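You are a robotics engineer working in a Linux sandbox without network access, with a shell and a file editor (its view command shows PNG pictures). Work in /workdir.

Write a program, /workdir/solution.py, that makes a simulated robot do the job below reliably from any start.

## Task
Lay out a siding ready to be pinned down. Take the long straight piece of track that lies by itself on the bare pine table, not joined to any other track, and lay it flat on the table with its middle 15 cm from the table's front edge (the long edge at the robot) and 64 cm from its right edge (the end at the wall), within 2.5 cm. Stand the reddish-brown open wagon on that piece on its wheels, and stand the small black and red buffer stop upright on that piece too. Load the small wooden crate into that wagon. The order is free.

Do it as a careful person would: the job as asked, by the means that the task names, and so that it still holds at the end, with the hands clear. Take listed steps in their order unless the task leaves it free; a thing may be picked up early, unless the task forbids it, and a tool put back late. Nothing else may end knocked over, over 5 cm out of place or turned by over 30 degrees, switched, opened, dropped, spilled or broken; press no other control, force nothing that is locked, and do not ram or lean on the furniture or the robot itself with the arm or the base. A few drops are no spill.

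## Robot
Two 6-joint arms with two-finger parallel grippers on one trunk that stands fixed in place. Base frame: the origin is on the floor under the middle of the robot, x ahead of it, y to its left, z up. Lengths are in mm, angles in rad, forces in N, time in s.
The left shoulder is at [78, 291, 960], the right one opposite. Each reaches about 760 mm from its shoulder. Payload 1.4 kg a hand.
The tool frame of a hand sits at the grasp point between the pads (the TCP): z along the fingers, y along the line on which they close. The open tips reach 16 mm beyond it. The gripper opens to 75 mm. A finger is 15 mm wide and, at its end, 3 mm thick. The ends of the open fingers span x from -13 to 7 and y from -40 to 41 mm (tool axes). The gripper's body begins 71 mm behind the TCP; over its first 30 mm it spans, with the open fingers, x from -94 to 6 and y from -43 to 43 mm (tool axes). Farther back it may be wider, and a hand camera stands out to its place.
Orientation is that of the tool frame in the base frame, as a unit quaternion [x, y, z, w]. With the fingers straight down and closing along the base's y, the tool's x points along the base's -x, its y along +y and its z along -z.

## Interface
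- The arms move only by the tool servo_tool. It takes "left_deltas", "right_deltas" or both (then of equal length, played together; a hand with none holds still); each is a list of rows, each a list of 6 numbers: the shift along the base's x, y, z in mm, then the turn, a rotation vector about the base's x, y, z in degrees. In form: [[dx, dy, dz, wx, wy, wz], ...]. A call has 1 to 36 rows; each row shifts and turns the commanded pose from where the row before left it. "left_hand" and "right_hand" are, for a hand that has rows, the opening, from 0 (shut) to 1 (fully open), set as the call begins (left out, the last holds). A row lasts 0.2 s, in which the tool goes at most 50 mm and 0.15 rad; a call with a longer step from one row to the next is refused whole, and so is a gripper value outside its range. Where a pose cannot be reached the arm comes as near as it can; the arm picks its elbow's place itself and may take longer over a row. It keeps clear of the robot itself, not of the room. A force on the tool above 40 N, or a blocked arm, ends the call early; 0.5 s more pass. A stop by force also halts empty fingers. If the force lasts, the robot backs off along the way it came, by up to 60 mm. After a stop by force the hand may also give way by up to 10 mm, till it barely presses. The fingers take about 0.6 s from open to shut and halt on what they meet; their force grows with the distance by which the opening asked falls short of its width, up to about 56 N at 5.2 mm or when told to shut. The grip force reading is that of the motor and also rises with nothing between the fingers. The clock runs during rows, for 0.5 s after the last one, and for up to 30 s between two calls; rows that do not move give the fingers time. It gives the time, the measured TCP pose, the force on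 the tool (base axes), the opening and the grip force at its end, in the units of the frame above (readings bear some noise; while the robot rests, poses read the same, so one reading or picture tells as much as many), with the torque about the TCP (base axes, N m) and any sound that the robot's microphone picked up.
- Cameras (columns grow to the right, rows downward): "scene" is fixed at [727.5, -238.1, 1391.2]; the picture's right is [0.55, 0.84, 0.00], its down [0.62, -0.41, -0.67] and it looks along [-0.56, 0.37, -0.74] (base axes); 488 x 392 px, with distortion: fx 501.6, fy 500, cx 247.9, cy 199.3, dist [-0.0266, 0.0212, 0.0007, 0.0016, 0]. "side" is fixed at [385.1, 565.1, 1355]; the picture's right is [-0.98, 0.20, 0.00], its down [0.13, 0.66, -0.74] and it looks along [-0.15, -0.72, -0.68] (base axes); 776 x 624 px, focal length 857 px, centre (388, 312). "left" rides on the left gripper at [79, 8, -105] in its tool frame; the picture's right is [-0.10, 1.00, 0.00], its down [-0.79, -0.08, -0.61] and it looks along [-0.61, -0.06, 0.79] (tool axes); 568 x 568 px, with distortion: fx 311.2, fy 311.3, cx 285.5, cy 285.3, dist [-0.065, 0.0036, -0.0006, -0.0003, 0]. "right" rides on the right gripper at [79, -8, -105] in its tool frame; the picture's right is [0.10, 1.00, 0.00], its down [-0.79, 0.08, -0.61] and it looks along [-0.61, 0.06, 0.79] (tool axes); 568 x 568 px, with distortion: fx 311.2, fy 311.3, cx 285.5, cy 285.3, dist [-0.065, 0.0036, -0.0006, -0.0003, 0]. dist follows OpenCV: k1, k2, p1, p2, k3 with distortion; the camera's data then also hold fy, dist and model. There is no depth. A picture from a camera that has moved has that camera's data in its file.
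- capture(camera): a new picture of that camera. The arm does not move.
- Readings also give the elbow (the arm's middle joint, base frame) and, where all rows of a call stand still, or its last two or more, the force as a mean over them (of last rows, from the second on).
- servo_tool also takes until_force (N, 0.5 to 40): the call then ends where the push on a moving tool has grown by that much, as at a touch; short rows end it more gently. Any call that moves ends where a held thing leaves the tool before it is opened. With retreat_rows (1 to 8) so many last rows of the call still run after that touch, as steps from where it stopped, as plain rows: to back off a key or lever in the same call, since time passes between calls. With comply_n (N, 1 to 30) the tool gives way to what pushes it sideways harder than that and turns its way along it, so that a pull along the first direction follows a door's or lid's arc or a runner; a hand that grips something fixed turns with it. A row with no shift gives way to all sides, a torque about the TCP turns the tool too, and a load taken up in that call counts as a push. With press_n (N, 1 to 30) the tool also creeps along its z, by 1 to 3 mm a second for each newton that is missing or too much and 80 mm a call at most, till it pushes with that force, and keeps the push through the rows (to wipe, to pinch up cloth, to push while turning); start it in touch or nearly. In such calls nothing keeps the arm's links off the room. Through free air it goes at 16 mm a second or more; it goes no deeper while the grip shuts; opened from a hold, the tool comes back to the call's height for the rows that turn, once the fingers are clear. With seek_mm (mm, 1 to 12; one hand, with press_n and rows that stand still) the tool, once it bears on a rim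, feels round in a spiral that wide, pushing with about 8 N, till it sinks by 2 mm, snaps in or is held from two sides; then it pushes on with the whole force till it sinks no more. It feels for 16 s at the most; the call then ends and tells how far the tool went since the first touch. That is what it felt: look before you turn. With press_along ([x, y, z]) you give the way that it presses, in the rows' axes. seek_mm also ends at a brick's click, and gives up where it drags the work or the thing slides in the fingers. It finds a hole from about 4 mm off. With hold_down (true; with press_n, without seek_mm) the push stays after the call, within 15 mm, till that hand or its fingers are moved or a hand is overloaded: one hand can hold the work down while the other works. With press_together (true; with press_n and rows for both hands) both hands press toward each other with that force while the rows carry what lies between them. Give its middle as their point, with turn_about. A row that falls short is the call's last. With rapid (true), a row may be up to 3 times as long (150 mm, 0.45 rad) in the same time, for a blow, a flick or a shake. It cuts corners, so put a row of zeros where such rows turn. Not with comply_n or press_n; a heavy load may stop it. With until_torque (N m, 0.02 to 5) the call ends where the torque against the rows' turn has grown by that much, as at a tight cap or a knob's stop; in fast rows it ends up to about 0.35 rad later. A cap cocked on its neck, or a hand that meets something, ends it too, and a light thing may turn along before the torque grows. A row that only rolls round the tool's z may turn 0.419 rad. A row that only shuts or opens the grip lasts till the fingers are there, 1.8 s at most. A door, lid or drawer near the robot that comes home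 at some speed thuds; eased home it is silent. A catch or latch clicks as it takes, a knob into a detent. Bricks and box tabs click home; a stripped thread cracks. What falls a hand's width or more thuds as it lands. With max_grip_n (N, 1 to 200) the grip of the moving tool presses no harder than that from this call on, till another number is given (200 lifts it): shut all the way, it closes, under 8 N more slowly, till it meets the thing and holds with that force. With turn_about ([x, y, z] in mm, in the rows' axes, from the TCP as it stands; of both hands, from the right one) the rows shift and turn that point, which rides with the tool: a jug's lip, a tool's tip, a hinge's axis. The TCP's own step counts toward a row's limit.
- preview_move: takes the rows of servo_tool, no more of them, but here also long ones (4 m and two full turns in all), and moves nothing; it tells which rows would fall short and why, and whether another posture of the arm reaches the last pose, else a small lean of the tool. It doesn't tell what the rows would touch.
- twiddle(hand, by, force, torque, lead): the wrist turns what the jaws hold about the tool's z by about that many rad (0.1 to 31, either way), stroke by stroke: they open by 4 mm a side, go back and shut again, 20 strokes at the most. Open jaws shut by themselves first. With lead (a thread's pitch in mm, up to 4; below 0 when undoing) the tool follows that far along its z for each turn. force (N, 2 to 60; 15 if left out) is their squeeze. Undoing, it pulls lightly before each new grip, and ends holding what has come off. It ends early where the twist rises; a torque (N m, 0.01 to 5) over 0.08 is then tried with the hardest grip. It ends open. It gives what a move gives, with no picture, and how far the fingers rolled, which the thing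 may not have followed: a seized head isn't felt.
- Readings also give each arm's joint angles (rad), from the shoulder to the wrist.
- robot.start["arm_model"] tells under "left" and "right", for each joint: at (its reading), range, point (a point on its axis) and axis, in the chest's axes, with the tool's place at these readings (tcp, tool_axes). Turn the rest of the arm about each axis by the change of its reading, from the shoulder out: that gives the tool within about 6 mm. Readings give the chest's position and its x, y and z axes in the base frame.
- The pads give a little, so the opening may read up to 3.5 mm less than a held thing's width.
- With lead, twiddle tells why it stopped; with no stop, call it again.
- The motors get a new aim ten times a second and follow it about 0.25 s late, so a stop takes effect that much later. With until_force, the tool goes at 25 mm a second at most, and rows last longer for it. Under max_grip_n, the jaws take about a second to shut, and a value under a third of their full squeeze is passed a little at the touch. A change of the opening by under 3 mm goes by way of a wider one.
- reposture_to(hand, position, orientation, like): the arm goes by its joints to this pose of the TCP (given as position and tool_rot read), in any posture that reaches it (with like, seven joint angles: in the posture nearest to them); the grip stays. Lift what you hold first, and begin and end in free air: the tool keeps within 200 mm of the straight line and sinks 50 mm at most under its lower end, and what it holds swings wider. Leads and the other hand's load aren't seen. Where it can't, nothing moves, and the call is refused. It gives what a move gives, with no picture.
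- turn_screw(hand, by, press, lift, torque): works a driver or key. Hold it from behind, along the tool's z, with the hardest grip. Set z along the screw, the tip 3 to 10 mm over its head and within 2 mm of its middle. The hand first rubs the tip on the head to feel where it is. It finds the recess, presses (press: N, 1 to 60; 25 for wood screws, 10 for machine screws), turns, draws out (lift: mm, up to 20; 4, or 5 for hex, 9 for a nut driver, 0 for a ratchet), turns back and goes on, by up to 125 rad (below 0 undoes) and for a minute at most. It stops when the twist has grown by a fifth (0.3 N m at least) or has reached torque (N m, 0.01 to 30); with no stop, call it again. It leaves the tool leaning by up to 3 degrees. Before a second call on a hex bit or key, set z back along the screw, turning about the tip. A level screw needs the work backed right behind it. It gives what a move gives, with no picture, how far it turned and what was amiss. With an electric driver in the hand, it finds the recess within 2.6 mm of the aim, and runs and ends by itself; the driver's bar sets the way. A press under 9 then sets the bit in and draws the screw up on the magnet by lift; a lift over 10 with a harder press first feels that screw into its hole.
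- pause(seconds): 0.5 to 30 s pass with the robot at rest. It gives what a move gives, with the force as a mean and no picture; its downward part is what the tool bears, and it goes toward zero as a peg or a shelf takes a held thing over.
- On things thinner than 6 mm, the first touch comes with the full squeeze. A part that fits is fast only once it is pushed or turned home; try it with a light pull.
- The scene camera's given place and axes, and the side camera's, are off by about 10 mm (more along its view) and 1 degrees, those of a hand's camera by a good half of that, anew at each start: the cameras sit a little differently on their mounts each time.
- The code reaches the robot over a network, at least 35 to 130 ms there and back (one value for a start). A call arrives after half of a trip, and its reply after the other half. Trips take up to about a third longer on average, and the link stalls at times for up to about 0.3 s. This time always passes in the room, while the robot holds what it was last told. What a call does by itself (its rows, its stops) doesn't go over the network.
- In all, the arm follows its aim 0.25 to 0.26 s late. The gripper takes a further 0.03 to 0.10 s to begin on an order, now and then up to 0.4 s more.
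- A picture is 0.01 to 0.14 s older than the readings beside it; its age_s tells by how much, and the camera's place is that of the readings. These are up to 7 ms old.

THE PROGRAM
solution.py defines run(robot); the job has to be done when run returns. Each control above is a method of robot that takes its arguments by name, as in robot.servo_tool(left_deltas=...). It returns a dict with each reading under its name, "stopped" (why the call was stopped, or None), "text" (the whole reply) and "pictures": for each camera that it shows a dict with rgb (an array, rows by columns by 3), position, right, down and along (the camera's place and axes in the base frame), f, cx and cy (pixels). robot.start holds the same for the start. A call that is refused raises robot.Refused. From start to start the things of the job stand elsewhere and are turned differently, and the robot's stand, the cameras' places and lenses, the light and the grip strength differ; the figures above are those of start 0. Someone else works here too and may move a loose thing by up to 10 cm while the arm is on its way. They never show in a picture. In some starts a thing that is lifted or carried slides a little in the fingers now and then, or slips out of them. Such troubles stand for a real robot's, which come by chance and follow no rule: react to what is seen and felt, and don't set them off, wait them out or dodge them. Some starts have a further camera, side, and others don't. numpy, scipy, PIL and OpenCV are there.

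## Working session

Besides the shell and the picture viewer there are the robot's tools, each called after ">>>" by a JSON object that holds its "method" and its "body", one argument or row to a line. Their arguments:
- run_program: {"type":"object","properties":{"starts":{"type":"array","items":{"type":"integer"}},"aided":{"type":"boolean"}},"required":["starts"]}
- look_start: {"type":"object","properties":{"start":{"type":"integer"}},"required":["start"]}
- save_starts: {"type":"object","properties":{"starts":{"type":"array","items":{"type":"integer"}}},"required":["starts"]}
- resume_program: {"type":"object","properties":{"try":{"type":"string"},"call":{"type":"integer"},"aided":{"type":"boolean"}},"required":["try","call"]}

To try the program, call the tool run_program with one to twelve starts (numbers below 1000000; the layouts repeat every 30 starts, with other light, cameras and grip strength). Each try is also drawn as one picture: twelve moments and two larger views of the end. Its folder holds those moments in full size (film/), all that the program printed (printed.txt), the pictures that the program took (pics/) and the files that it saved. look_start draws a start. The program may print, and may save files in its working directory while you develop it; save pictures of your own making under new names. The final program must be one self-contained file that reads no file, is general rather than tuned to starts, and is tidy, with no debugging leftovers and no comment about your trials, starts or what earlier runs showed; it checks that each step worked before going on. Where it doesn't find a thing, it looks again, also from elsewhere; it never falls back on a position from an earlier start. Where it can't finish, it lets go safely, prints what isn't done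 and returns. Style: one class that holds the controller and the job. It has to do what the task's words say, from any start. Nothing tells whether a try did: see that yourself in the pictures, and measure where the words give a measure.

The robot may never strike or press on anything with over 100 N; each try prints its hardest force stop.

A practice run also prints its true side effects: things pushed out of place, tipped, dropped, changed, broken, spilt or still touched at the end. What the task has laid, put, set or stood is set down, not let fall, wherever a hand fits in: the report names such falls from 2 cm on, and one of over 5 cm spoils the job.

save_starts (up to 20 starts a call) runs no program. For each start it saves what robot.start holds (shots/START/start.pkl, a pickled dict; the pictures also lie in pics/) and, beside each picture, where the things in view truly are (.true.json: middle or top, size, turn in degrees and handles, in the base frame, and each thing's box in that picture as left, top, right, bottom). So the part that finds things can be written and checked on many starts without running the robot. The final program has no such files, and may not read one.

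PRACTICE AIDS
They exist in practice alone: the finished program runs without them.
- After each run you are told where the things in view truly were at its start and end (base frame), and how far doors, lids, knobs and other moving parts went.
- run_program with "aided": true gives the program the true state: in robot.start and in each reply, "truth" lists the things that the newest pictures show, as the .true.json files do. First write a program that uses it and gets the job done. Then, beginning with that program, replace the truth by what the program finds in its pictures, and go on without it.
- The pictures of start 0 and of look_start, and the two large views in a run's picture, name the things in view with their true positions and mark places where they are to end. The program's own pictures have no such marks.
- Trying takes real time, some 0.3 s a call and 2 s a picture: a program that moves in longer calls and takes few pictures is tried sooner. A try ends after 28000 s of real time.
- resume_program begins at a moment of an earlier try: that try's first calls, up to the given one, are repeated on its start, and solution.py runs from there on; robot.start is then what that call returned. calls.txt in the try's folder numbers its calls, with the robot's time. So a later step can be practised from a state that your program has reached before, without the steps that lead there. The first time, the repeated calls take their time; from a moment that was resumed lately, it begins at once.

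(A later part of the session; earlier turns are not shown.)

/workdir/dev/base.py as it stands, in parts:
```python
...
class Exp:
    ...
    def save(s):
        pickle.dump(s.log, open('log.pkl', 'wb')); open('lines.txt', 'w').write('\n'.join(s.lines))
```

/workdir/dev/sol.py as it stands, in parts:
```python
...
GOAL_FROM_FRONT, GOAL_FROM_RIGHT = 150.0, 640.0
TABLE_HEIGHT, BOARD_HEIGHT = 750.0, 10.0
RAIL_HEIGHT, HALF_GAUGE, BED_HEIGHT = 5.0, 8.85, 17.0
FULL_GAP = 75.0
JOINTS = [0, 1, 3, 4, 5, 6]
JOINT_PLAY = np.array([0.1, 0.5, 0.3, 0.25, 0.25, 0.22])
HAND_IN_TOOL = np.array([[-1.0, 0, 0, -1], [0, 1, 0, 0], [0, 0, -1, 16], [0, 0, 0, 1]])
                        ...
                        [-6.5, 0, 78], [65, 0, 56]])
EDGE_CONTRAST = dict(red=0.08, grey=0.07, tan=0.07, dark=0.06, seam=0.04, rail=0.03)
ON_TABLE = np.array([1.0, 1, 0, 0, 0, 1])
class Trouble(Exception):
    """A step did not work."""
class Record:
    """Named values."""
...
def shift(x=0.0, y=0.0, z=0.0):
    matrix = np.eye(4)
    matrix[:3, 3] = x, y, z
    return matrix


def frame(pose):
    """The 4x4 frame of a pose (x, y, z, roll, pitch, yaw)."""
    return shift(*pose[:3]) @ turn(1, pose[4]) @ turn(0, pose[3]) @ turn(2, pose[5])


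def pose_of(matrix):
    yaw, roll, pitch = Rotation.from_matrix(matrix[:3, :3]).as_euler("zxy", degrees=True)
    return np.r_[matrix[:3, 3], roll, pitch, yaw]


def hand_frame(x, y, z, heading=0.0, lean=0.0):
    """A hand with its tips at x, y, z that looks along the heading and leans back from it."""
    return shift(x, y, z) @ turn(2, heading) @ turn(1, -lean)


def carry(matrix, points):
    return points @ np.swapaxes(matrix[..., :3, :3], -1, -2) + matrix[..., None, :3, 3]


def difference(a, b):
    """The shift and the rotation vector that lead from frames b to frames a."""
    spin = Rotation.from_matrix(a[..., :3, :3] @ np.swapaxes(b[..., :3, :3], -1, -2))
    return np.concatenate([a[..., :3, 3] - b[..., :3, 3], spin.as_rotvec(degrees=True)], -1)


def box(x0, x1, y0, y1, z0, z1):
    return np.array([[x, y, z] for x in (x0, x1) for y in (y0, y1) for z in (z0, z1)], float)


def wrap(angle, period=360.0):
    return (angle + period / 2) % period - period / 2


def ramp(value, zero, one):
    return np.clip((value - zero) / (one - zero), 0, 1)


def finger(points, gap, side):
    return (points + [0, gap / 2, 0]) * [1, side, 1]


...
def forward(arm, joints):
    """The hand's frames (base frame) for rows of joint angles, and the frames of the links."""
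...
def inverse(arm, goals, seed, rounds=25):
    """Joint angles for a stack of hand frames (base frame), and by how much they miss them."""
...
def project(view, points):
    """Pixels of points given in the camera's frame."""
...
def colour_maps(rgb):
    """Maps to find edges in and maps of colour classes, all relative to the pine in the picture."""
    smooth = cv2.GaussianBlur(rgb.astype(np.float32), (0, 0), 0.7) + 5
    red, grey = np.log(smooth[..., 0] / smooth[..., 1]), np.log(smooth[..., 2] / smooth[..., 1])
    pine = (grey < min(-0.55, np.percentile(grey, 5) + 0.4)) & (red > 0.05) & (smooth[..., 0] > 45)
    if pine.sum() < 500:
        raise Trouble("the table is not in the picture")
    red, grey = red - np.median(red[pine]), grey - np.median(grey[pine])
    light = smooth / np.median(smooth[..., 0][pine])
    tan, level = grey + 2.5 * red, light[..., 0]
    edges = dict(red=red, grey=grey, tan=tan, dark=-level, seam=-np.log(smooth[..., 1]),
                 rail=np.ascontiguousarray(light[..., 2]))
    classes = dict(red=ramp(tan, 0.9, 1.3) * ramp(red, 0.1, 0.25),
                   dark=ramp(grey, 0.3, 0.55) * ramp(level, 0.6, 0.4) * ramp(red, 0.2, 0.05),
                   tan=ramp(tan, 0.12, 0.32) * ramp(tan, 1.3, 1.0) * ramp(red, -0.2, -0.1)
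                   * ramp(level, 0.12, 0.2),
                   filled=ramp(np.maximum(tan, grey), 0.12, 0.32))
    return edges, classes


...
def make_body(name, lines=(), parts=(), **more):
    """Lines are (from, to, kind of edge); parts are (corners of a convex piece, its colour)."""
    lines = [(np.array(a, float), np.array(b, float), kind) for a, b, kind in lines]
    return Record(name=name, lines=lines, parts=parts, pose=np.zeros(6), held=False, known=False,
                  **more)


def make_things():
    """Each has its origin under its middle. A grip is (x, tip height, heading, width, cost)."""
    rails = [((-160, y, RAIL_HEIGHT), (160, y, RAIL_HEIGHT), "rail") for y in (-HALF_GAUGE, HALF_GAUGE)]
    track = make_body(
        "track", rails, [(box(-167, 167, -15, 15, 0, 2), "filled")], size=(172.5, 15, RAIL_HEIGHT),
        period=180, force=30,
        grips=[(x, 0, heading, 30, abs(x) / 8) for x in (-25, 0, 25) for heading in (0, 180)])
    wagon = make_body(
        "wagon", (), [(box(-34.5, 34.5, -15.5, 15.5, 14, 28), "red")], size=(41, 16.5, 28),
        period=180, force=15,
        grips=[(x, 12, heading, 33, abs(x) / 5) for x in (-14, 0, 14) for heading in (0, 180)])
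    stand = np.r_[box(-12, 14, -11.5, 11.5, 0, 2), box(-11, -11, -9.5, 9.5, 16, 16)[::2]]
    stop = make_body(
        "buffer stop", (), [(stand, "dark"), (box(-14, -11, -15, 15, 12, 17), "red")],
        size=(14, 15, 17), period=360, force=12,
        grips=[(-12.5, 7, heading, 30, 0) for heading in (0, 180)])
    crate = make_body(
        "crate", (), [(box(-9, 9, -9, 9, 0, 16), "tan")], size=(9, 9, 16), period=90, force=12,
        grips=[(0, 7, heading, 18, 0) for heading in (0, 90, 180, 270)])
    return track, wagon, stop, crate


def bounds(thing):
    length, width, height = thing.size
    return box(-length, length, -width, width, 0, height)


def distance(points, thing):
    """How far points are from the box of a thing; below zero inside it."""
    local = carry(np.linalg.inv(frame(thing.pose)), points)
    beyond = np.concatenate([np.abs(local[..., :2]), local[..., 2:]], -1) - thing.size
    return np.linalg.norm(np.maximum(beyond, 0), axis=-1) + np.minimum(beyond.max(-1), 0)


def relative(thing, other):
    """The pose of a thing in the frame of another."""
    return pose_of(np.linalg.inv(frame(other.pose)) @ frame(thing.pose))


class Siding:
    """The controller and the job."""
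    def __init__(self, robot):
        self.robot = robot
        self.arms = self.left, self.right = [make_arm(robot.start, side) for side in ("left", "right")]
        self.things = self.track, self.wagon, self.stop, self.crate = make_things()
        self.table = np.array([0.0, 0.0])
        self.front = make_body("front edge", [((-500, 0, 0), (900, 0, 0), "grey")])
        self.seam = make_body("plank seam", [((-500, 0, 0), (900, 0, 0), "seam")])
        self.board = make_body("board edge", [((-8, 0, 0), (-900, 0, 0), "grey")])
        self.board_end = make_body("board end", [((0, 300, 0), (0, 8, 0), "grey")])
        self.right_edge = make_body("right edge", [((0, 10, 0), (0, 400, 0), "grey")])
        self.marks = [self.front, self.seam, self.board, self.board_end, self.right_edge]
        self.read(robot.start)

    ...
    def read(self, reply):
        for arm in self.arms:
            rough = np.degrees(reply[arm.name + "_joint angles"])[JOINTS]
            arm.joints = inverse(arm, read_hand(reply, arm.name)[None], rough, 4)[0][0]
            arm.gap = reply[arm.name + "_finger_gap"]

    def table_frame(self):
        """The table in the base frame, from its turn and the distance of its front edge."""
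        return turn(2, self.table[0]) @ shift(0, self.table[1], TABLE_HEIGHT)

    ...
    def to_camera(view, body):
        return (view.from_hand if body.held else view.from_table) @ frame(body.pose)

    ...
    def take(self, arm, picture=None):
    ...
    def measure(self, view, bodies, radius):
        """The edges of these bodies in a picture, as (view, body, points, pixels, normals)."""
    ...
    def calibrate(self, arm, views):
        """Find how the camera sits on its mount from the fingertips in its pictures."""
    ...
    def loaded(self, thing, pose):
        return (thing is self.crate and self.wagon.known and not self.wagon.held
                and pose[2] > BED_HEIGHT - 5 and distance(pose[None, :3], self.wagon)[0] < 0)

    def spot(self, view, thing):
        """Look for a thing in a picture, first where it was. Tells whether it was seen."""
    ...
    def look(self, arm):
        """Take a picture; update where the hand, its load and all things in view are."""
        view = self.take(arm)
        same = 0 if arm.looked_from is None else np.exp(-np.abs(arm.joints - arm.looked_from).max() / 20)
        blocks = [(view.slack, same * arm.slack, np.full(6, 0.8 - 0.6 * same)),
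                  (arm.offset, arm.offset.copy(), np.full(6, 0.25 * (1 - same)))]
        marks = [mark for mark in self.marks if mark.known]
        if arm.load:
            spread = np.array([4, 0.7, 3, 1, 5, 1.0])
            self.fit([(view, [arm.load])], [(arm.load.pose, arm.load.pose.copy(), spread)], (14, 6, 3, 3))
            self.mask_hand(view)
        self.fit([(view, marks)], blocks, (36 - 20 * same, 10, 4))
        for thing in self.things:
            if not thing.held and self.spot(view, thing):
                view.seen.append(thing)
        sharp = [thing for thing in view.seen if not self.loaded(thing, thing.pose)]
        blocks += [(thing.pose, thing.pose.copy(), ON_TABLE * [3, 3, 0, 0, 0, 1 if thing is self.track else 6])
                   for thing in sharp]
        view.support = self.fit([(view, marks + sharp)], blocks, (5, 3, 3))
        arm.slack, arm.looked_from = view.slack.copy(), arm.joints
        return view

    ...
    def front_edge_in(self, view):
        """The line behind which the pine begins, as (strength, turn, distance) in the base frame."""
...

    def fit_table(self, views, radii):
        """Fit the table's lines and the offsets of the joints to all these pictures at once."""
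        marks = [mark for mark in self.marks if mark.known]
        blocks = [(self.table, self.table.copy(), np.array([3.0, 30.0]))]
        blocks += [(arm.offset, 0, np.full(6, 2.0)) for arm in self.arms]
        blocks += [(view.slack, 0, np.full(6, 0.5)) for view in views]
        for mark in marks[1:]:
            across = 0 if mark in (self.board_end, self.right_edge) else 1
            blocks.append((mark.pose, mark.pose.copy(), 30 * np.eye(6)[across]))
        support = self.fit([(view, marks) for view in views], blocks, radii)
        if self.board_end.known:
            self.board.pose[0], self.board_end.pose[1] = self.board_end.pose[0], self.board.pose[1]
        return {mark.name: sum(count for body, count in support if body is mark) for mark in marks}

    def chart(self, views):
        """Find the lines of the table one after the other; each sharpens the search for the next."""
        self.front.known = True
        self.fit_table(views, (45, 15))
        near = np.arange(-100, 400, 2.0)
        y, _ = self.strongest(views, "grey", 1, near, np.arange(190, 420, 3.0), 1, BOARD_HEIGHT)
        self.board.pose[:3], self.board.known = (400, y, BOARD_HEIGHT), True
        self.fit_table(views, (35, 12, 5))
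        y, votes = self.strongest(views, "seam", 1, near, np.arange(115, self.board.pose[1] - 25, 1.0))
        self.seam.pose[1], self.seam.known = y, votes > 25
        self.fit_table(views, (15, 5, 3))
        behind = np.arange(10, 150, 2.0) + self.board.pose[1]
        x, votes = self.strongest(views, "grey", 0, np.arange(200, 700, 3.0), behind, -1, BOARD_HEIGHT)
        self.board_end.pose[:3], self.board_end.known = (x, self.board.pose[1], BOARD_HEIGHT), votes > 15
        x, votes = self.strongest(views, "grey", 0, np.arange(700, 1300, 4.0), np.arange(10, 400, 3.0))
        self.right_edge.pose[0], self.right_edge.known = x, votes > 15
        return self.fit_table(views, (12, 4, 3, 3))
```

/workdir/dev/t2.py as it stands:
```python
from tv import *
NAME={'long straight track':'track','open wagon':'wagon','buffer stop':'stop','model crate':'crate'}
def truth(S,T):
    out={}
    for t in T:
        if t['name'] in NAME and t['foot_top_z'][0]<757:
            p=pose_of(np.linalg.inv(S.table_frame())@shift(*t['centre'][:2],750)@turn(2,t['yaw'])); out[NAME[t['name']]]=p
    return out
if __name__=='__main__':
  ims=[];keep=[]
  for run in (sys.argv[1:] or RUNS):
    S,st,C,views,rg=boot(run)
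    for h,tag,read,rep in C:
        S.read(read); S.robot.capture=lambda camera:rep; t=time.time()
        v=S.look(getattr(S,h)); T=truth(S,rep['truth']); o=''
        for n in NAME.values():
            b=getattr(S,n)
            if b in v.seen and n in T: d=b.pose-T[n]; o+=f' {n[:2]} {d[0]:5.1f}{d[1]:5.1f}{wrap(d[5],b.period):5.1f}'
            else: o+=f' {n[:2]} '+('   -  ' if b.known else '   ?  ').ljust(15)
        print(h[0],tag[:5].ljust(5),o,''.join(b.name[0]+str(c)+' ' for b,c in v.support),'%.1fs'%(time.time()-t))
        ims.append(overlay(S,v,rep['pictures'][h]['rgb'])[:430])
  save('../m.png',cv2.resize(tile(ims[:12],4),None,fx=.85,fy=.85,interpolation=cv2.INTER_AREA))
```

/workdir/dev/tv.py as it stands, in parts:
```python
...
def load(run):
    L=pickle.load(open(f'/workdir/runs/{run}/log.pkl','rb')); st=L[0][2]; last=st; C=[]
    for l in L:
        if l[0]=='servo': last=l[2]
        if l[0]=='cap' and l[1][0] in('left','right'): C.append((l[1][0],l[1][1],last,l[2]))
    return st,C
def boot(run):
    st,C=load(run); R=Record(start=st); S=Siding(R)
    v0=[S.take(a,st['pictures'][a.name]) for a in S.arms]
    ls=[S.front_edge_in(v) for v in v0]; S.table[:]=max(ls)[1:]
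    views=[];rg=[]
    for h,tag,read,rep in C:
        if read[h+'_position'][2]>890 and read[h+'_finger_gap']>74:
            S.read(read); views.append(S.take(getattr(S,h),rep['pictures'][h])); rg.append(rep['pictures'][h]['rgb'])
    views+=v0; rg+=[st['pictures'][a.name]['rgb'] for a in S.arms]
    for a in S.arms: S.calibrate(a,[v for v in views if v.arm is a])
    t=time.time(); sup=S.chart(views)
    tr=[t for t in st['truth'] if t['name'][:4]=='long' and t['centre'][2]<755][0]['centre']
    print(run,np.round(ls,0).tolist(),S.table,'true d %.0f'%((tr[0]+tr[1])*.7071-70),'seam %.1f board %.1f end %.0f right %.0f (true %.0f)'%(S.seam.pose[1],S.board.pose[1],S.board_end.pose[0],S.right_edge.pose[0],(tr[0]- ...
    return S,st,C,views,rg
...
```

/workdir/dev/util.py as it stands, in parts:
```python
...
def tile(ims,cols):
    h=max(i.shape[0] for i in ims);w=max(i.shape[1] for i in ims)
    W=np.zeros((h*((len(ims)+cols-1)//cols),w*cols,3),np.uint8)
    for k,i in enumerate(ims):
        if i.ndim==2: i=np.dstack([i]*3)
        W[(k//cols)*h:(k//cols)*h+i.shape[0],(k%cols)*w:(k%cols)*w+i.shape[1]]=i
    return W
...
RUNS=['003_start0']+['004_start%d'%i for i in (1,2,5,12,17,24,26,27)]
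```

```bash
cd /workdir/dev; grep -n "gap" ../runs/005_start0/lines.txt | awk '{print $(NF-3),$(NF-2),$(NF-1),$NF}' | tr '\n' ';'; python3 - <<'E'
s=open('sol.py').read()
def rep(a,b,n=1):
    global s
    assert s.count(a)>=1,a
    s=s.replace(a,b)
rep("RAIL_HEIGHT, HALF_GAUGE, BED_HEIGHT = 5.0, 8.85, 17.0","RAIL_HEIGHT, HALF_GAUGE, BED_HEIGHT = 5.2, 8.75, 17.0")
rep("FULL_GAP = 75.0\n","FULL_GAP, HOVER = 75.0, 55.0\nPARKING = dict(left=(230, 430, 985, 20), right=(230, -430, 985, -20))\n")
rep("dark=0.06, seam","dark=0.06, solid=0.06, seam")
rep("""                 rail=np.ascontiguousarray(light[..., 2]))""","""                 rail=np.ascontiguousarray(light[..., 2]),
                 solid=cv2.morphologyEx(-level, cv2.MORPH_CLOSE, np.ones((9, 9))))""")
rep("box(-34.5, 34.5, -15.5, 15.5, 14, 28)","box(-34.7, 34.7, -15.4, 15.4, 14.4, 27.1)")
rep("stand = np.r_[box(-12, 14, -11.5, 11.5, 0, 2), box(-11, -11, -9.5, 9.5, 16, 16)[::2]]","stand = np.r_[box(-12.6, 13.9, -11.9, 11.9, 0, 3), [[-10.7, -10, 16], [-10.7, 10, 16]]]")
rep("box(-14, -11, -15, 15, 12, 17)","box(-14, -10.7, -14.7, 14.7, 12.3, 16.4)")
rep("box(-9, 9, -9, 9, 0, 16)","box(-8.8, 8.8, -8.8, 8.8, 0, 16.3)")
rep("(-12.5, 7, heading","(-12.4, 8.5, heading"); rep("(0, 7, heading, 18","(0, 8.5, heading, 18")
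rep("held=False, known=False,\n                  **more)","held=False, known=False,\n                  placed=False, **more)")
rep('''    return np.linalg.norm(np.maximum(beyond, 0), axis=-1) + np.minimum(beyond.max(-1), 0)
''','''    apart = np.linalg.norm(np.maximum(beyond, 0), axis=-1) + np.minimum(beyond.max(-1), 0)
    if hollow and thing.name == "wagon":
        to_wall = (BED_SIZE - np.abs(local[..., :2])).min(-1)
        apart = np.maximum(apart, np.minimum(to_wall, local[..., 2] - BED_HEIGHT))
    return apart
''')
rep('''def distance(points, thing):
    """How far points are from the box of a thing; below zero inside it."""''','''def distance(points, thing, hollow=False):
    """How far points are from the box of a thing, below zero inside; the wagon may be hollow."""''')
rep("FULL_GAP, HOVER","BED_SIZE = np.array([32.0, 13.0])\nFULL_GAP, HOVER")
rep('''def bounds(thing):
    length, width, height = thing.size
    return box(-length, length, -width, width, 0, height)
''','''def footprint(thing):
    """Points all over the underside of a thing, in its own frame."""
    xs, ys = (np.linspace(-half, half, 2 + int(half / 4)) for half in thing.size[:2])
    return np.array([[x, y, 0] for x in xs for y in ys])


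def finger_points(gap):
    """Points over the lower parts of the fingers, and the corners of camera and gripper."""
    points = [[x, y, z] for z, front, thick in ((0, 6, 2.5), (10, 15, 4.2), (22, 26, 6.5), (38, 45, 13))
              for x in np.linspace(-6, front, 2 + front // 10) for y in (0, thick * (x < 7))]
    return np.concatenate([finger(np.array(points), gap, side) for side in (-1, 1)]
                          + [box(-105, 93, -40, 40, 87, 87)])
''')
rep('''            spread = np.array([4, 0.7, 3, 1, 5, 1.0])
            self.fit([(view, [arm.load])], [(arm.load.pose, arm.load.pose.copy(), spread)], (14, 6, 3, 3))
''','''            slide = (arm.load.pose, arm.load.grasped, np.array([4, 0.7, 3, 1, 5, 1.0]))
            self.fit([(view, [arm.load])], [slide], (14, 6, 3, 3))
''')
rep('''    def fit_table(self, views, radii):
        """Fit the table's lines and the offsets of the joints to all these pictures at once."""''','''    def fit_table(self, views, radii, things=()):
        """Fit the table's lines and the offsets of the joints to all these pictures at once."""''')
rep('''        support = self.fit([(view, marks) for view in views], blocks, radii)
''','''        blocks += [(thing.pose, thing.pose.copy(), 8 * ON_TABLE) for thing in things if thing in self.things]
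        support = self.fit([(view, marks + [thing for thing in things if thing in view.seen])
                            for view in views], blocks, radii)
''')
rep('''        return self.fit_table(views, (12, 4, 3, 3))
''','''        self.fit_table(views, (12, 4))
        ends = make_body("track ends", [((x, -np.sign(x) * -13, 1), (x, np.sign(x) * -13, 1), "solid")
                                        for x in (-TRACK_END, TRACK_END)])
        ends.pose = self.track.pose
        for view in views:
            view.seen = [thing for thing in self.things if self.spot(view, thing)]
            view.seen += [ends] * (self.track in view.seen)
        sized = [self.track, ends, self.wagon, self.stop]
        support = self.fit_table(views, (12, 8, 4, 3), sized)
        return min(support.get(mark.name, 0) for mark in (self.front, self.board, self.right_edge)) > 25
''')
rep("BED_SIZE = np","TRACK_END = 167.0\nBED_SIZE = np")
rep("box(-167, 167, -15, 15, 0, 2)","box(-TRACK_END, TRACK_END, -15, 15, 0, 2)")
s+='''
    def survey(self):
        """Look the table over with both hands, chart it and find the things."""
        first = [self.take(arm, self.robot.start["pictures"][arm.name]) for arm in self.arms]
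        self.table[:] = max(self.front_edge_in(view) for view in first)[1:]
        views = []
        for rise in (0, -35, 25):
            for arm, x, y, heading, lean in ((self.left, 120, 140, 0, 5), (self.left, 290, 140, 0, 10),
                                             (self.right, 470, 120, 0, 18), (self.right, 340, 130, 45, 0)):
                self.travel(arm, hand_frame(x, y, 185 + rise, heading + rise / 3, lean))
                views.append(self.take(arm))
            for arm in self.arms:
                arm.offset[:] = 0
                self.calibrate(arm, [view for view in views if view.arm is arm])
            for body in (*self.marks, *self.things):
                body.known = False
            lines = [self.front_edge_in(view) for view in views if view.arm is self.left]
            self.table[:] = max(lines)[1:]
            if self.chart(views):
                self.goal = np.array([self.right_edge.pose[0] - GOAL_FROM_RIGHT, GOAL_FROM_FRONT])
                return
        raise Trouble("the edges of the table were not found")

    def look_over(self, wanted):
        """Look from above, from one place after another, till all the wanted things were seen."""
        wanted, points = list(wanted), [(-130, 0, 5), (40, 0, 8), (-270, 0, 0), (90, 70, 5), (-90, 70, 0),
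                                        (170, 0, 20), (0, -40, 5), (-200, 40, 0)]
        for x, heading, lean in points:
            hand = hand_frame(self.goal[0] + x, 140, 170, heading, lean)
            costs = [self.effort(arm, hand[None], 0)[0] + arm.parked for arm in self.arms]
            if np.isfinite(min(costs)):
                arm = self.arms[int(np.argmin(costs))]
                self.travel(arm, hand)
                view = self.look(arm)
                wanted = [thing for thing in wanted if thing not in view.seen]
            if not wanted:
                return
        raise Trouble("not seen anywhere: " + ", ".join(thing.name for thing in wanted))

    # ------------------------------------------------------------ moving

    def servo(self, arm, rows, **options):
        for first in range(0, len(rows), 36):
            reply = self.robot.servo_tool(**{arm.name + "_deltas": rows[first:first + 36].tolist()}, **options)
            self.read(reply)
            if arm.load and arm.gap < arm.load.grips[0][3] - 6:
                self.let_go(arm).known = False
                raise Trouble("the load has slipped out of the fingers")
            if reply["stopped"]:
                arm.side[:] = 0
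                raise Trouble(f"the {arm.name} arm was stopped: {reply['stopped']}")

    def open_to(self, arm, gap, **options):
        self.servo(arm, np.zeros((2, 6)), **{arm.name + "_hand": float(min(gap / FULL_GAP, 1))}, **options)

    def route(self, arm, joints, goal, pace):
        """True joint angles, a row's time apart, that lead the hand straight to a goal."""
        goal = (self.table_frame() @ goal)[None]
        start = forward(arm, joints)[0]
        far = np.linalg.norm(difference(goal, start)[0, 3:]) > 30
        end = inverse(arm, goal, joints * [1, 1, 1, 1, 1, not far], 40 if far else 15)[0][0]
        way = forward(arm, end)[0][:3, 3] - start[:3, 3]
        count = int(np.ceil(max(np.linalg.norm(way) / pace, np.abs(end - joints).max() / 4, 1)))
        share = np.linspace(0, 1, count + 1)[1:, None]
        share -= 0.1 * np.sin(2 * np.pi * share)
        between = joints + share * (end - joints)
        hands = forward(arm, between)[0]
        hands[:, :3, 3] = start[:3, 3] + share * way
        return inverse(arm, hands, between, 6)[0]

    def move(self, arm, *goals, pace=28.0):
        """Go through hand frames in straight lines, leading each joint by its friction."""
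        error = arm.offset + arm.slack
        path = [arm.joints + error]
        for goal in goals:
            path.extend(self.route(arm, path[-1], goal, pace))
        commands = [arm.joints + arm.side * JOINT_PLAY]
        for before, after in zip(path, path[1:]):
            arm.side = np.clip(arm.side + (after - before) / 0.08, -1, 1)
            commands.append(after - error + arm.side * JOINT_PLAY)
        tools = forward(arm, np.array(commands))[0] @ np.linalg.inv(HAND_IN_TOOL)
        rows = []
        for row in difference(tools[1:], tools[:-1]):
            parts = 1 + int(max(np.linalg.norm(row[:3]) / 49, np.linalg.norm(row[3:]) / 8.4))
            rows += [row / parts] * parts
        self.servo(arm, np.array(rows + [np.zeros(6)]))

    def miss(self, arm, goal):
        """By how many mm the hand misses a goal, a degree counting as much as 0.7 mm."""
        error = difference(goal, self.hand(arm))
        return np.linalg.norm(error * [1, 1, 0.5, 0.7, 0.4, 0.7])

    def settle(self, arm, goal, tolerance, pace=8.0):
        for _ in range(4):
            self.move(arm, goal, pace=pace)
            if self.miss(arm, goal) < tolerance:
                break

    def raised(self, arm, height):
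        """The hand as it is, but at least that high."""
        hand = self.hand(arm)
        return shift(z=max(0, height - hand[2, 3])) @ hand

    def park(self, arm):
        if not arm.parked:
            rest = np.linalg.inv(self.table_frame()) @ hand_frame(*PARKING[arm.name])
            self.move(arm, self.raised(arm, HOVER + 20), rest)
            arm.parked = True

    def travel(self, arm, goal):
        """Take an empty hand to a place above the things, with the other arm out of the way."""
        self.park(self.right if arm is self.left else self.left)
        arm.parked = False
        if np.linalg.norm((goal - self.hand(arm))[:2, 3]) > 100:
            self.move(arm, self.raised(arm, HOVER + 10), shift(z=25 * (goal[2, 3] < 100)) @ goal, goal)
        else:
            self.move(arm, self.raised(arm, HOVER), goal)

    # ------------------------------------------------------------ planning

    def effort(self, arm, hands, rise=45.0):
        """How awkward it is for an arm to reach these frames and to rise from them; inf if it can't."""
        cost, joints = 0, arm.home * [1, 1, 1, 1, 1, 0]
        for height, rounds in ((0, 22), (rise, 6)):
            joints, miss = inverse(arm, self.table_frame() @ shift(z=height) @ hands, joints, rounds)
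            spare = np.minimum(joints - arm.limits[:, 0], arm.limits[:, 1] - joints).min(1)
            awkward = ramp(joints[:, 2], 55, 25) ** 2 * 4 + ramp(spare, 25, 8) ** 2 * 3
            cost = np.maximum(cost, np.where((miss < 1) & (spare > 7) & (joints[:, 2] > 25), awkward, np.inf))
        return cost

    def room(self, points, *ignored):
        """For each set of points, how near it comes to the board or to a thing that isn't ignored."""
        board = Record(name="board", size=(600, 300, BOARD_HEIGHT),
                       pose=np.r_[self.board.pose[:2] + [-600, 300], 0, 0, 0, 0])
        others = [thing for thing in self.things if thing.known and not thing.held and thing not in ignored]
        return np.min([distance(points, other, True) for other in others + [board]], axis=(0, -1))

    def opening(self, hands, thing, *ignored):
        """For each hand the best gap to open to around a thing, and the cost of the tightness."""
        margins = np.array([10, 7, 5, 3.5, 2.5])
        gaps = thing.grips[0][3] + 2 * margins
        play = np.array([np.minimum(margin, self.room(carry(hands, finger_points(gap)), thing, *ignored) + 1)
                         for margin, gap in zip(margins, gaps)])
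        best = play.max(0)
        return gaps[play.argmax(0)], np.where(best < 2, np.inf, 12 * ramp(best, 7, 2) ** 2)

    def plan(self, thing, places):
        """The easiest arm, hold and place to move a thing by, or None."""
        if not places:
            return None
        targets = np.array([self.target(place) for place in places])
        bearers = [place.on for place in places[:1] if place.on is self.track]
        free = self.room(carry(targets, footprint(thing)), thing, *[place.on for place in places[:1]])
        place_cost = [place.cost for place in places] + np.where(free < 5, np.inf, 6 * ramp(free, 30, 5) ** 2)
        best = None
        for arm in self.arms:
            if thing.held:
                holds, gaps = np.linalg.inv(frame(thing.pose))[None], [FULL_GAP]
                hold_cost = np.array([0 if arm.load is thing else np.inf])
            else:
                options = [(hand_frame(x, 0, z + 6 * abs(np.sin(np.radians(lean))), heading, lean),
                            cost + abs(lean) / (3 if thing is self.track else 8))
                           for x, z, heading, _, cost in thing.grips for lean in (0, 8, 16, 24, 32, -10)]
                holds = np.array([hold for hold, _ in options])
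                picks = frame(thing.pose) @ holds
                gaps, tight = self.opening(picks, thing, *[self.track] * (thing.pose[2] > 1))
                detour = np.abs(difference(picks, self.hand(arm))[:, 5]) / 90
                hold_cost = [cost for _, cost in options] + tight + self.effort(arm, picks)
                hold_cost += 1.5 if arm.parked else np.minimum(detour, 1.5)
            pairs = [(i, j) for i in np.argsort(hold_cost)[:14] for j in np.argsort(place_cost)[:90]
                     if np.isfinite(hold_cost[i] + place_cost[j])]
            if not pairs:
                continue
            i, j = np.array(pairs).T
            drops = targets[j] @ holds[i]
            cost = hold_cost[i] + place_cost[j] + self.effort(arm, drops) + self.opening(drops, thing, *bearers)[1]
            k = cost.argmin()
            if np.isfinite(cost[k]) and (best is None or cost[k] < best.cost):
                best = Record(cost=cost[k], arm=arm, hold=holds[i[k]], gap=gaps[i[k]], place=places[j[k]])
        return best

    @staticmethod
    def target(place):
        return frame(place.pose) if place.on is None else frame(place.on.pose) @ frame(place.pose)

    def places_for(self, thing):
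        """Where a thing is to end: poses on what bears it, each with a cost."""
        def place(on, x, y, z, yaw, cost):
            return Record(on=on, pose=np.array([x, y, z, 0, 0, yaw], float), cost=cost)

        if thing is self.track:
            return [place(None, *self.goal, 0, yaw, 0) for yaw in (0, 180)]
        if thing is self.crate:
            return [place(self.wagon, 0, 0, BED_HEIGHT, yaw, 0) for yaw in range(0, 360, 90)]
        if thing is self.stop:
            return [place(self.track, x, 0, RAIL_HEIGHT, yaw, (140 - abs(x)) / 25 + 3 * ((x > 0) == (yaw > 0)))
                    for x in (-140, -115, -90, -60, 60, 90, 115, 140) for yaw in (0, 180)]
        xs = np.arange(-75, 76, 25)
        loading = np.array([frame(self.track.pose) @ hand_frame(x, 0, 30, heading)
                            for heading in (90, -90) for x in xs])
        later = np.min([self.effort(arm, loading).reshape(2, -1) for arm in self.arms], axis=(0, 1))
        return [place(self.track, x, 0, RAIL_HEIGHT, yaw, abs(x) / 60 + min(cost, 6))
                for x, cost in zip(xs, later) for yaw in (0, 180)]

    def from_path(self, points):
        """How far each set of points is from the ground that the track has yet to cross."""
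        start = self.track.pose * ON_TABLE
        way = np.r_[self.goal - start[:2], 0, 0, 0, wrap(-start[5], 180)] * (not self.track_laid())
        steps = [Record(name="track", size=(*self.track.size[:2], 100), pose=start + share * way)
                 for share in np.linspace(0, 1, 9)]
        return np.min([distance(points, step) for step in steps], axis=(0, -1))

    def places_aside(self, thing):
        """Places on the bare table where a thing can wait, clear of the track's way."""
        rows = (50, 85, (GOAL_FROM_FRONT + 15 + self.board.pose[1]) / 2)
        poses = np.array([[x, y, 0, 0, 0, yaw] for x in self.goal[0] + np.arange(-270, 121, 30)
                          for y in rows for yaw in range(0, 360, 45)])
        clear = self.from_path(carry(np.array([frame(pose) for pose in poses]), footprint(thing)))
        now = self.where(thing)
        return [Record(on=None, pose=pose, cost=np.linalg.norm(pose[:2] - now[:2]) / 70 + ramp(gap, 30, 14) * 3
                       + 4 * (pose[5] % min(thing.period, 180) != 0) + abs(wrap(pose[5] - now[5])) / 180)
                for pose, gap in zip(poses, clear) if gap > 14]

    def where(self, thing):
        """The pose of a thing on the table, also while it is held."""
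        holder = [arm for arm in self.arms if arm.load is thing]
        return pose_of(self.hand(holder[0]) @ frame(thing.pose)) if holder else thing.pose

    def choose(self, thing, aside):
        """A plan to the thing's own place, or else, or if so told, to one where it can wait."""
        bearer = {self.wagon: self.track, self.stop: self.track, self.crate: self.wagon}.get(thing)
        plan = None
        if not aside and (bearer is None or bearer.known):
            plan = self.plan(thing, self.places_for(thing))
        if plan is None and thing is not self.track:
            plan = self.plan(thing, self.places_aside(thing))
        return plan

    # ------------------------------------------------------------ picking and placing

    def approach(self, thing, aside):
        """Bring an open hand over a thing and plan anew by what it sees there, till the plan stands."""
        for attempt in range(5):
            plan = self.choose(thing, aside)
            if plan is None:
                raise Trouble(f"there is no way to take the {thing.name}")
            hover = frame(thing.pose) @ plan.hold
            hover[2, 3] = HOVER
            if attempt and self.miss(plan.arm, hover) < 20:
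                return plan
            self.travel(plan.arm, hover)
            if thing not in self.look(plan.arm).seen:
                thing.known = False
                raise Trouble(f"the {thing.name} is not where it was")
        raise Trouble(f"the hand does not come to rest over the {thing.name}")

    def grasp(self, thing, plan):
        arm = plan.arm
        self.open_to(arm, plan.gap)
        above = thing.size[2] + 7 - plan.hold[2, 3]
        for height, tolerance in ((above, 2.0), (3 * (thing is self.track), 2.0)):
            for _ in range(4):
                goal = shift(z=height) @ frame(thing.pose) @ plan.hold
                self.settle(arm, goal, 1.2)
                seen = thing in self.look(arm).seen
                miss = self.miss(arm, shift(z=height) @ frame(thing.pose) @ plan.hold)
                if miss > 20 or not seen:
                    raise Trouble(f"the {thing.name} has moved")
                if miss < tolerance:
                    break
        if thing is self.track:
            self.move(arm, shift(z=-3) @ frame(thing.pose) @ plan.hold, pace=3)
        inside = pose_of(np.linalg.inv(self.hand(arm)) @ frame(thing.pose))
        self.open_to(arm, 0, max_grip_n=thing.force)
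        self.servo(arm, np.zeros((2, 6)))
        if abs(arm.gap - thing.grips[0][3] + 1) > 3.5:
            self.open_to(arm, max(plan.gap, arm.gap + 6))
            raise Trouble(f"the fingers did not close on the {thing.name}")
        inside[[1, 3, 5]] = 0, 0, 90 * np.round(inside[5] / 90)
        thing.pose[:], thing.grasped = inside, inside
        thing.held, thing.placed, arm.load = True, False, thing

    def let_go(self, arm):
        thing = arm.load
        thing.pose[:] = self.where(thing) * [1, 1, 1, 0, 0, 1]
        thing.held, arm.load = False, None
        return thing

    def holding_at(self, arm, target, height):
        """The hand frame that holds the load that high over a target."""
        return shift(z=height) @ target @ np.linalg.inv(frame(arm.load.pose))

    def bring(self, arm, target):
        """Carry the load over a target, as low as what lies on the way allows."""
        thing = arm.load
        points = np.r_[carry(frame(thing.pose), footprint(thing)), finger_points(arm.gap)]
        now = frame(self.where(thing) * ON_TABLE)
        for height in (18, 30, 42, 48):
            start, end = self.holding_at(arm, now, height), self.holding_at(arm, target, height - target[2, 3])
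            joints = self.route(arm, arm.joints + arm.offset + arm.slack, start, 100)[-1]
            hands = np.linalg.inv(self.table_frame()) @ forward(arm, self.route(arm, joints, end, 8))[0]
            if height > target[2, 3] + 10 and self.room(carry(hands, points)).min() > 8.5:
                break
        self.settle(arm, start, 3)
        self.look(arm)
        self.move(arm, self.holding_at(arm, target, height - target[2, 3]), pace=16)
        self.look(arm)

    def set_down(self, arm, place, aside):
        thing = arm.load
        for _ in range(4):
            target = self.target(place)
            self.bring(arm, target)
            bearer_there = place.on is None or place.on.known
            free = self.room(carry(self.target(place), footprint(thing)), place.on)
            if bearer_there and free > 3 and np.abs(self.target(place) - target)[:2, 3].max() < 15:
                break
            plan = self.choose(thing, aside)
            if plan is None:
                raise Trouble(f"the place for the {thing.name} is no longer free")
            place = plan.place
        fine = place.on is not None and thing is not self.stop
        rim = self.wagon.size[2] - BED_HEIGHT if place.on is self.wagon else 0
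        for height in (rim + 6, 3) if fine else (6,):
            for _ in range(5):
                self.settle(arm, self.holding_at(arm, self.target(place), height), 0.7 if fine else 1.5, 5)
                self.look(arm)
                if self.miss(arm, self.holding_at(arm, self.target(place), height)) < (1.2 if fine else 3):
                    break
        self.move(arm, self.holding_at(arm, self.target(place), -2.5), pace=2.5)
        self.release(arm, place.on)
        thing.pose[2] = self.target(place)[2, 3]

    def release(self, arm, bearer=None):
        gap = self.opening(self.hand(arm)[None], arm.load, *[self.track] * (bearer is self.track))[0][0]
        self.let_go(arm)
        self.open_to(arm, gap)
        self.move(arm, self.raised(arm, HOVER + 5), pace=8)

    def transfer(self, thing, aside=False):
        """Move a thing to its place or aside, and see how it stands there."""
        plan = self.approach(thing, aside)
        self.grasp(thing, plan)
        self.set_down(plan.arm, plan.place, aside)
        self.open_to(plan.arm, FULL_GAP)
        if thing not in self.look(plan.arm).seen:
            thing.known = False
        thing.placed = thing.known and self.stands(thing, strict=True)

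    def recover(self):
        """After trouble: set down what is held, and take the open hands up."""
        for arm in self.arms:
            try:
                if arm.load:
                    under = self.where(arm.load) * ON_TABLE
                    self.move(arm, self.holding_at(arm, frame(under), -2), pace=4)
            except (Trouble, self.robot.Refused) as trouble:
                print(trouble)
            try:
                if arm.load:
                    self.release(arm)
                if not arm.parked:
                    self.move(arm, self.raised(arm, HOVER + 5), pace=10)
                    self.open_to(arm, FULL_GAP)
            except (Trouble, self.robot.Refused) as trouble:
                print(trouble)

    # ------------------------------------------------------------ the job

    def stands(self, thing, strict=False):
        """Whether a thing is where the job wants it. Strict is for a look from close by."""
        if thing is self.track:
            return (np.linalg.norm(thing.pose[:2] - self.goal) < (9 if strict else 18)
                    and abs(wrap(thing.pose[5], 180)) < 8)
        x, y, z, _, _, yaw = relative(thing, self.wagon if thing is self.crate else self.track)
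        if thing is self.crate:
            return abs(x) < 26 and abs(y) < 7 and z > BED_HEIGHT - 8
        if thing is self.stop:
            return abs(x) < 155 and abs(y) < (4 if strict else 6)
        return abs(x) < 135 and abs(y) + 19 * abs(np.sin(np.radians(yaw))) < (2 if strict else 4.5)

    def track_laid(self):
        return self.track.placed and self.stands(self.track)

    def undone(self):
        return [thing for thing in self.things if not (thing.known and thing.placed and self.stands(thing))]

    def in_the_way(self):
        return [thing for thing in self.things[1:] if not self.loaded(thing, thing.pose)
                and self.from_path(carry(frame(thing.pose), footprint(thing))) < 10]

    def step(self):
        """Do the next move of the job. Tells whether the job is seen to be done."""
        missing = [thing for thing in self.things if not thing.known]
        if missing:
            self.look_over(missing)
        if not self.undone() or (not self.track_laid() and not self.in_the_way()):
            self.look_over(self.things)
        if not self.undone():
            return True
        thing = self.undone()[0]
        movable = self.in_the_way() if thing is self.track else []
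        if not movable and self.choose(thing, False) is None:
            movable = [other for other in self.things[1:] if other is not thing and not other.placed]
            movable = sorted(movable, key=lambda other: distance(other.pose[None, :3], thing)[0])[:1]
        if movable:
            plans = [self.choose(other, True) for other in movable]
            self.transfer(movable[int(np.argmin([plan.cost if plan else np.inf for plan in plans]))], True)
        else:
            self.transfer(thing)
        return False

    def run(self):
        done, troubles = False, 0
        for _ in range(24):
            try:
                if self.goal is None:
                    self.survey()
                done = self.step()
            except (Trouble, self.robot.Refused) as trouble:
                print(trouble)
                troubles += 1
                self.recover()
            if done or troubles > 10:
                break
        for arm in self.arms:
            try:
                self.park(arm)
            except (Trouble, self.robot.Refused) as trouble:
                print(trouble)
        if done:
            print("The siding is laid out.")
        else:
            print("Not done:", ", ".join(f"the {thing.name} is not in its place" for thing in self.undone())
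                  or "the last check")


def run(robot):
    Siding(robot).run()
'''
rep("        self.table = np.array([0.0, 0.0])\n","        self.table, self.goal = np.array([0.0, 0.0]), None\n")
open('sol.py','w').write(s)
E
cat > t4.py <<'E'
from tv import *
for run in RUNS:
    st,C=load(run)
    import sol
    out=[]
    o=Siding.fit
    def fit(self,work,blocks,radii):
        r=o(self,work,blocks,radii); self.sup=r; return r
    Siding.fit=fit
    try: S,st,C,views,rg=boot(run)
    except AttributeError: pass
    Siding.fit=o
    e=[b for v in views for b in v.seen if b.name=='track ends'][0]
    res=[]
    for v,b,P,px,n in [x for v in views if e in v.seen for x in S.measure(v,[e],5)]:
        r=((project(v,carry(S.to_camera(v,b),P))-px)*n).sum(1)
        res.append([round(float(np.median(r[P[:,0]*k>0])),1) if (P[:,0]*k>0).any() else None for k in(-1,1)])
    print('    ',res)
E
sed -i 's/list(sup.values())/sup/' tv.py; python3 t4.py
```

```text
gap 74.9 0.0 None;gap 74.9 0.1 None;gap 74.9 0.0 None;gap 74.9 0.0 None;gap 32.6 14.6 None;gap 32.6 14.3 None;gap 32.6 14.4 None;gap 32.6 14.4 None;gap 74.9 0.0 None;gap 74.9 0.1 None;gap 74.9 0.0 None;gap 74.9 0.1 None;gap 32.6 14.3 None;gap 32.6 14.4 None;gap 32.6 14.1 None;gap 32.6 15.2 None;gap 32.6 14.4 None;gap 32.6 14.3 None;gap 52.6 0.0 None;gap 52.6 0.0 None;gap 52.6 0.0 None;gap 74.9 0.0 None;003_start0 [[123.0, -49.0, 194.0], [80.0, -51.0, 242.0]] [-54.1 156.1] true d 190 seam 165.1 board 272.2 end 361 right 862 (true 890) True 3.3s [ 3.1  2.  -5.9  0.2  0.1 -0.2]
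     [[0.0, -0.9], [-1.5, -0.3]]
004_start1 [[169.0, -47.0, 210.0], [95.0, -45.0, 202.0]] [-47.7 200.6] true d 190 seam 165.0 board 274.5 end 511 right 999 (true 990) True 4.0s [ 4.1  4.8 -0.2 -0.   0.  -0.1]
     [[None, 0.4], [None, 0.6], [0.1, 0.5], [0.2, -0.9], [-0.7, -0.3], [0.0, -0.1]]
004_start2 [[88.0, -45.0, 198.0], [78.0, -47.0, 182.0]] [-44.1 191.6] true d 190 seam 164.2 board 273.9 end 511 right 993 (true 990) True 4.0s [-0.4 -2.7  1.8  0.3 -0.1 -0.5]
     [[None, 0.2], [None, 0.1], [None, 0.7], [0.3, -0.9], [-0.4, -1.4], [-0.2, -0.1]]
004_start5 [[131.0, -43.0, 138.0], [76.0, -47.0, 174.0]] [-47.4 146.2] true d 140 seam 163.3 board 273.0 end 455 right 938 (true 939) True 4.8s [-3.6 -0.7  4.1 -0.4 -0.1  0.3]
     [[None, 0.3], [None, 0.1], [0.2, 0.1], [0.2, 0.5]]
004_start12 [[205.0, -44.0, 182.0], [72.0, -47.0, 186.0]] [-44.3 189.3] true d 190 seam 163.7 board 272.2 end 407 right 889 (true 890) True 4.1s [ 2.8 -3.4  1.3 -0.3 -0.   0.3]
     [[None, -0.3], [0.0, 0.2], [-0.1, 0.3]]
004_start17 [[159.0, -43.0, 130.0], [82.0, -37.0, 42.0]] [-46.2 143.7] true d 140 seam 164.7 board 274.9 end 463 right 941 (true 939) True 4.0s [-4.9  3.2 -5.9 -0.1 -0.   0.1]
     [[None, -0.1], [None, -0.1], [-0.2, -1.1], [None, 0.6]]
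004_start24 [[188.0, -48.0, 142.0], [66.0, -43.0, 110.0]] [-44.8 147.5] true d 140 seam 164.2 board 274.3 end 511 right 999 (true 990) True 4.6s [-6.3  3.2  8.5  0.1  0.  -0.2]
     [[None, 0.2], [None, 0.5], [None, 0.5], [0.3, None], [-0.5, -0.3], [0.2, 0.1]]
004_start26 [[115.0, -43.0, 110.0], [71.0, -45.0, 146.0]] [-45.4 146. ] true d 140 seam 163.7 board 273.0 end 451 right 928 (true 939) True 4.9s [-2.1 -0.6  5.1 -0.3 -0.   0.2]
     [[None, 0.0], [None, -0.1], [None, 0.3], [0.0, -0.2], [None, 0.1]]
004_start27 [[51.0, -47.0, 230.0], [135.0, -47.0, 154.0]] [-44.2 134.3] true d 140 seam 161.7 board 270.6 end 396 right 879 (true 890) True 4.4s [ 1.9  1.3 -1.3 -0.1 -0.1 -0.1]
     []
```

```bash
cd /workdir/dev; cat > t5.py <<'E'
from tv import *
ims=[]
for run in sys.argv[1:]:
    st,C=load(run)
    for h,tag,read,rep in C[1:12:2]:
        rgb=rep['pictures'][h]['rgb']; e,c=colour_maps(rgb)
        ims+=[rgb[:420],np.uint8(np.dstack([c['red'],c['tan'],c['dark']])*255)[:420],np.uint8(c['filled']*255)[:420]]
save('../m.png',cv2.resize(tile(ims,6),None,fx=.5,fy=.5,interpolation=cv2.INTER_AREA))
E
python3 t5.py 004_start27; python3 t2.py 004_start27
```

```text
004_start27 [[51.0, -47.0, 230.0], [135.0, -47.0, 154.0]] [-44.2 134.3] true d 140 seam 161.7 board 270.6 end 396 right 879 (true 890) True 4.2s [ 1.9  1.3 -1.3 -0.1 -0.1 -0.1]
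r corne  tr  11.5 -5.3  0.7 wa    -            st    -            cr -12.6 -3.8  1.7 p114 b16 b17 t138 c19  0.5s
r corne  tr    -            wa    -            st    -            cr    -            p142 r45  0.3s
r corne  tr    -            wa -11.8 -4.0  0.3 st -14.0 -5.7 -2.5 cr -13.7 -1.3 14.0 p96 b29 r28 w35 b33 c13  0.6s
r long   tr   1.7 -4.9  0.7 wa -12.4 -4.6  0.3 st -12.5 -5.5  0.8 cr -12.3 -4.1  5.7 f82 p95 b27 b13 t252 w83 b85 c24  0.2s
r open   tr    -            wa -11.8 -5.1  0.5 st -11.9 -6.2  0.8 cr -10.6 -4.9 -0.0 p178 b116 b29 w111 b73 c55  0.3s
r buffe  tr -14.1 -5.4  0.8 wa -14.5 -5.0  0.1 st -14.4 -5.4  0.8 cr -13.2 -4.2  0.9 p156 b76 t373 w50 b94 c39  0.2s
r model  tr -10.2 -3.7 -0.0 wa -12.3 -4.4  1.2 st    -            cr -12.0 -4.9  0.7 f83 p87 t215 w109 c37  0.3s
l over   tr  -8.2 -4.7  0.6 wa -12.0 -4.8  0.6 st -10.2 -6.0  0.7 cr  -9.5 -4.8  0.7 f111 p120 b97 b50 t189 w71 b41 c21  0.2s
l long   tr  -8.2 -4.7  0.6 wa -10.5 -4.8  0.7 st -10.6 -5.7  1.0 cr  -9.8 -4.5 -1.8 f83 p79 b44 t260 w87 b95 c31  0.2s
```

```bash
cd /workdir/dev; cp ../m.png ../m2.png; python3 t5.py 004_start27
```

```text
(no output)
```

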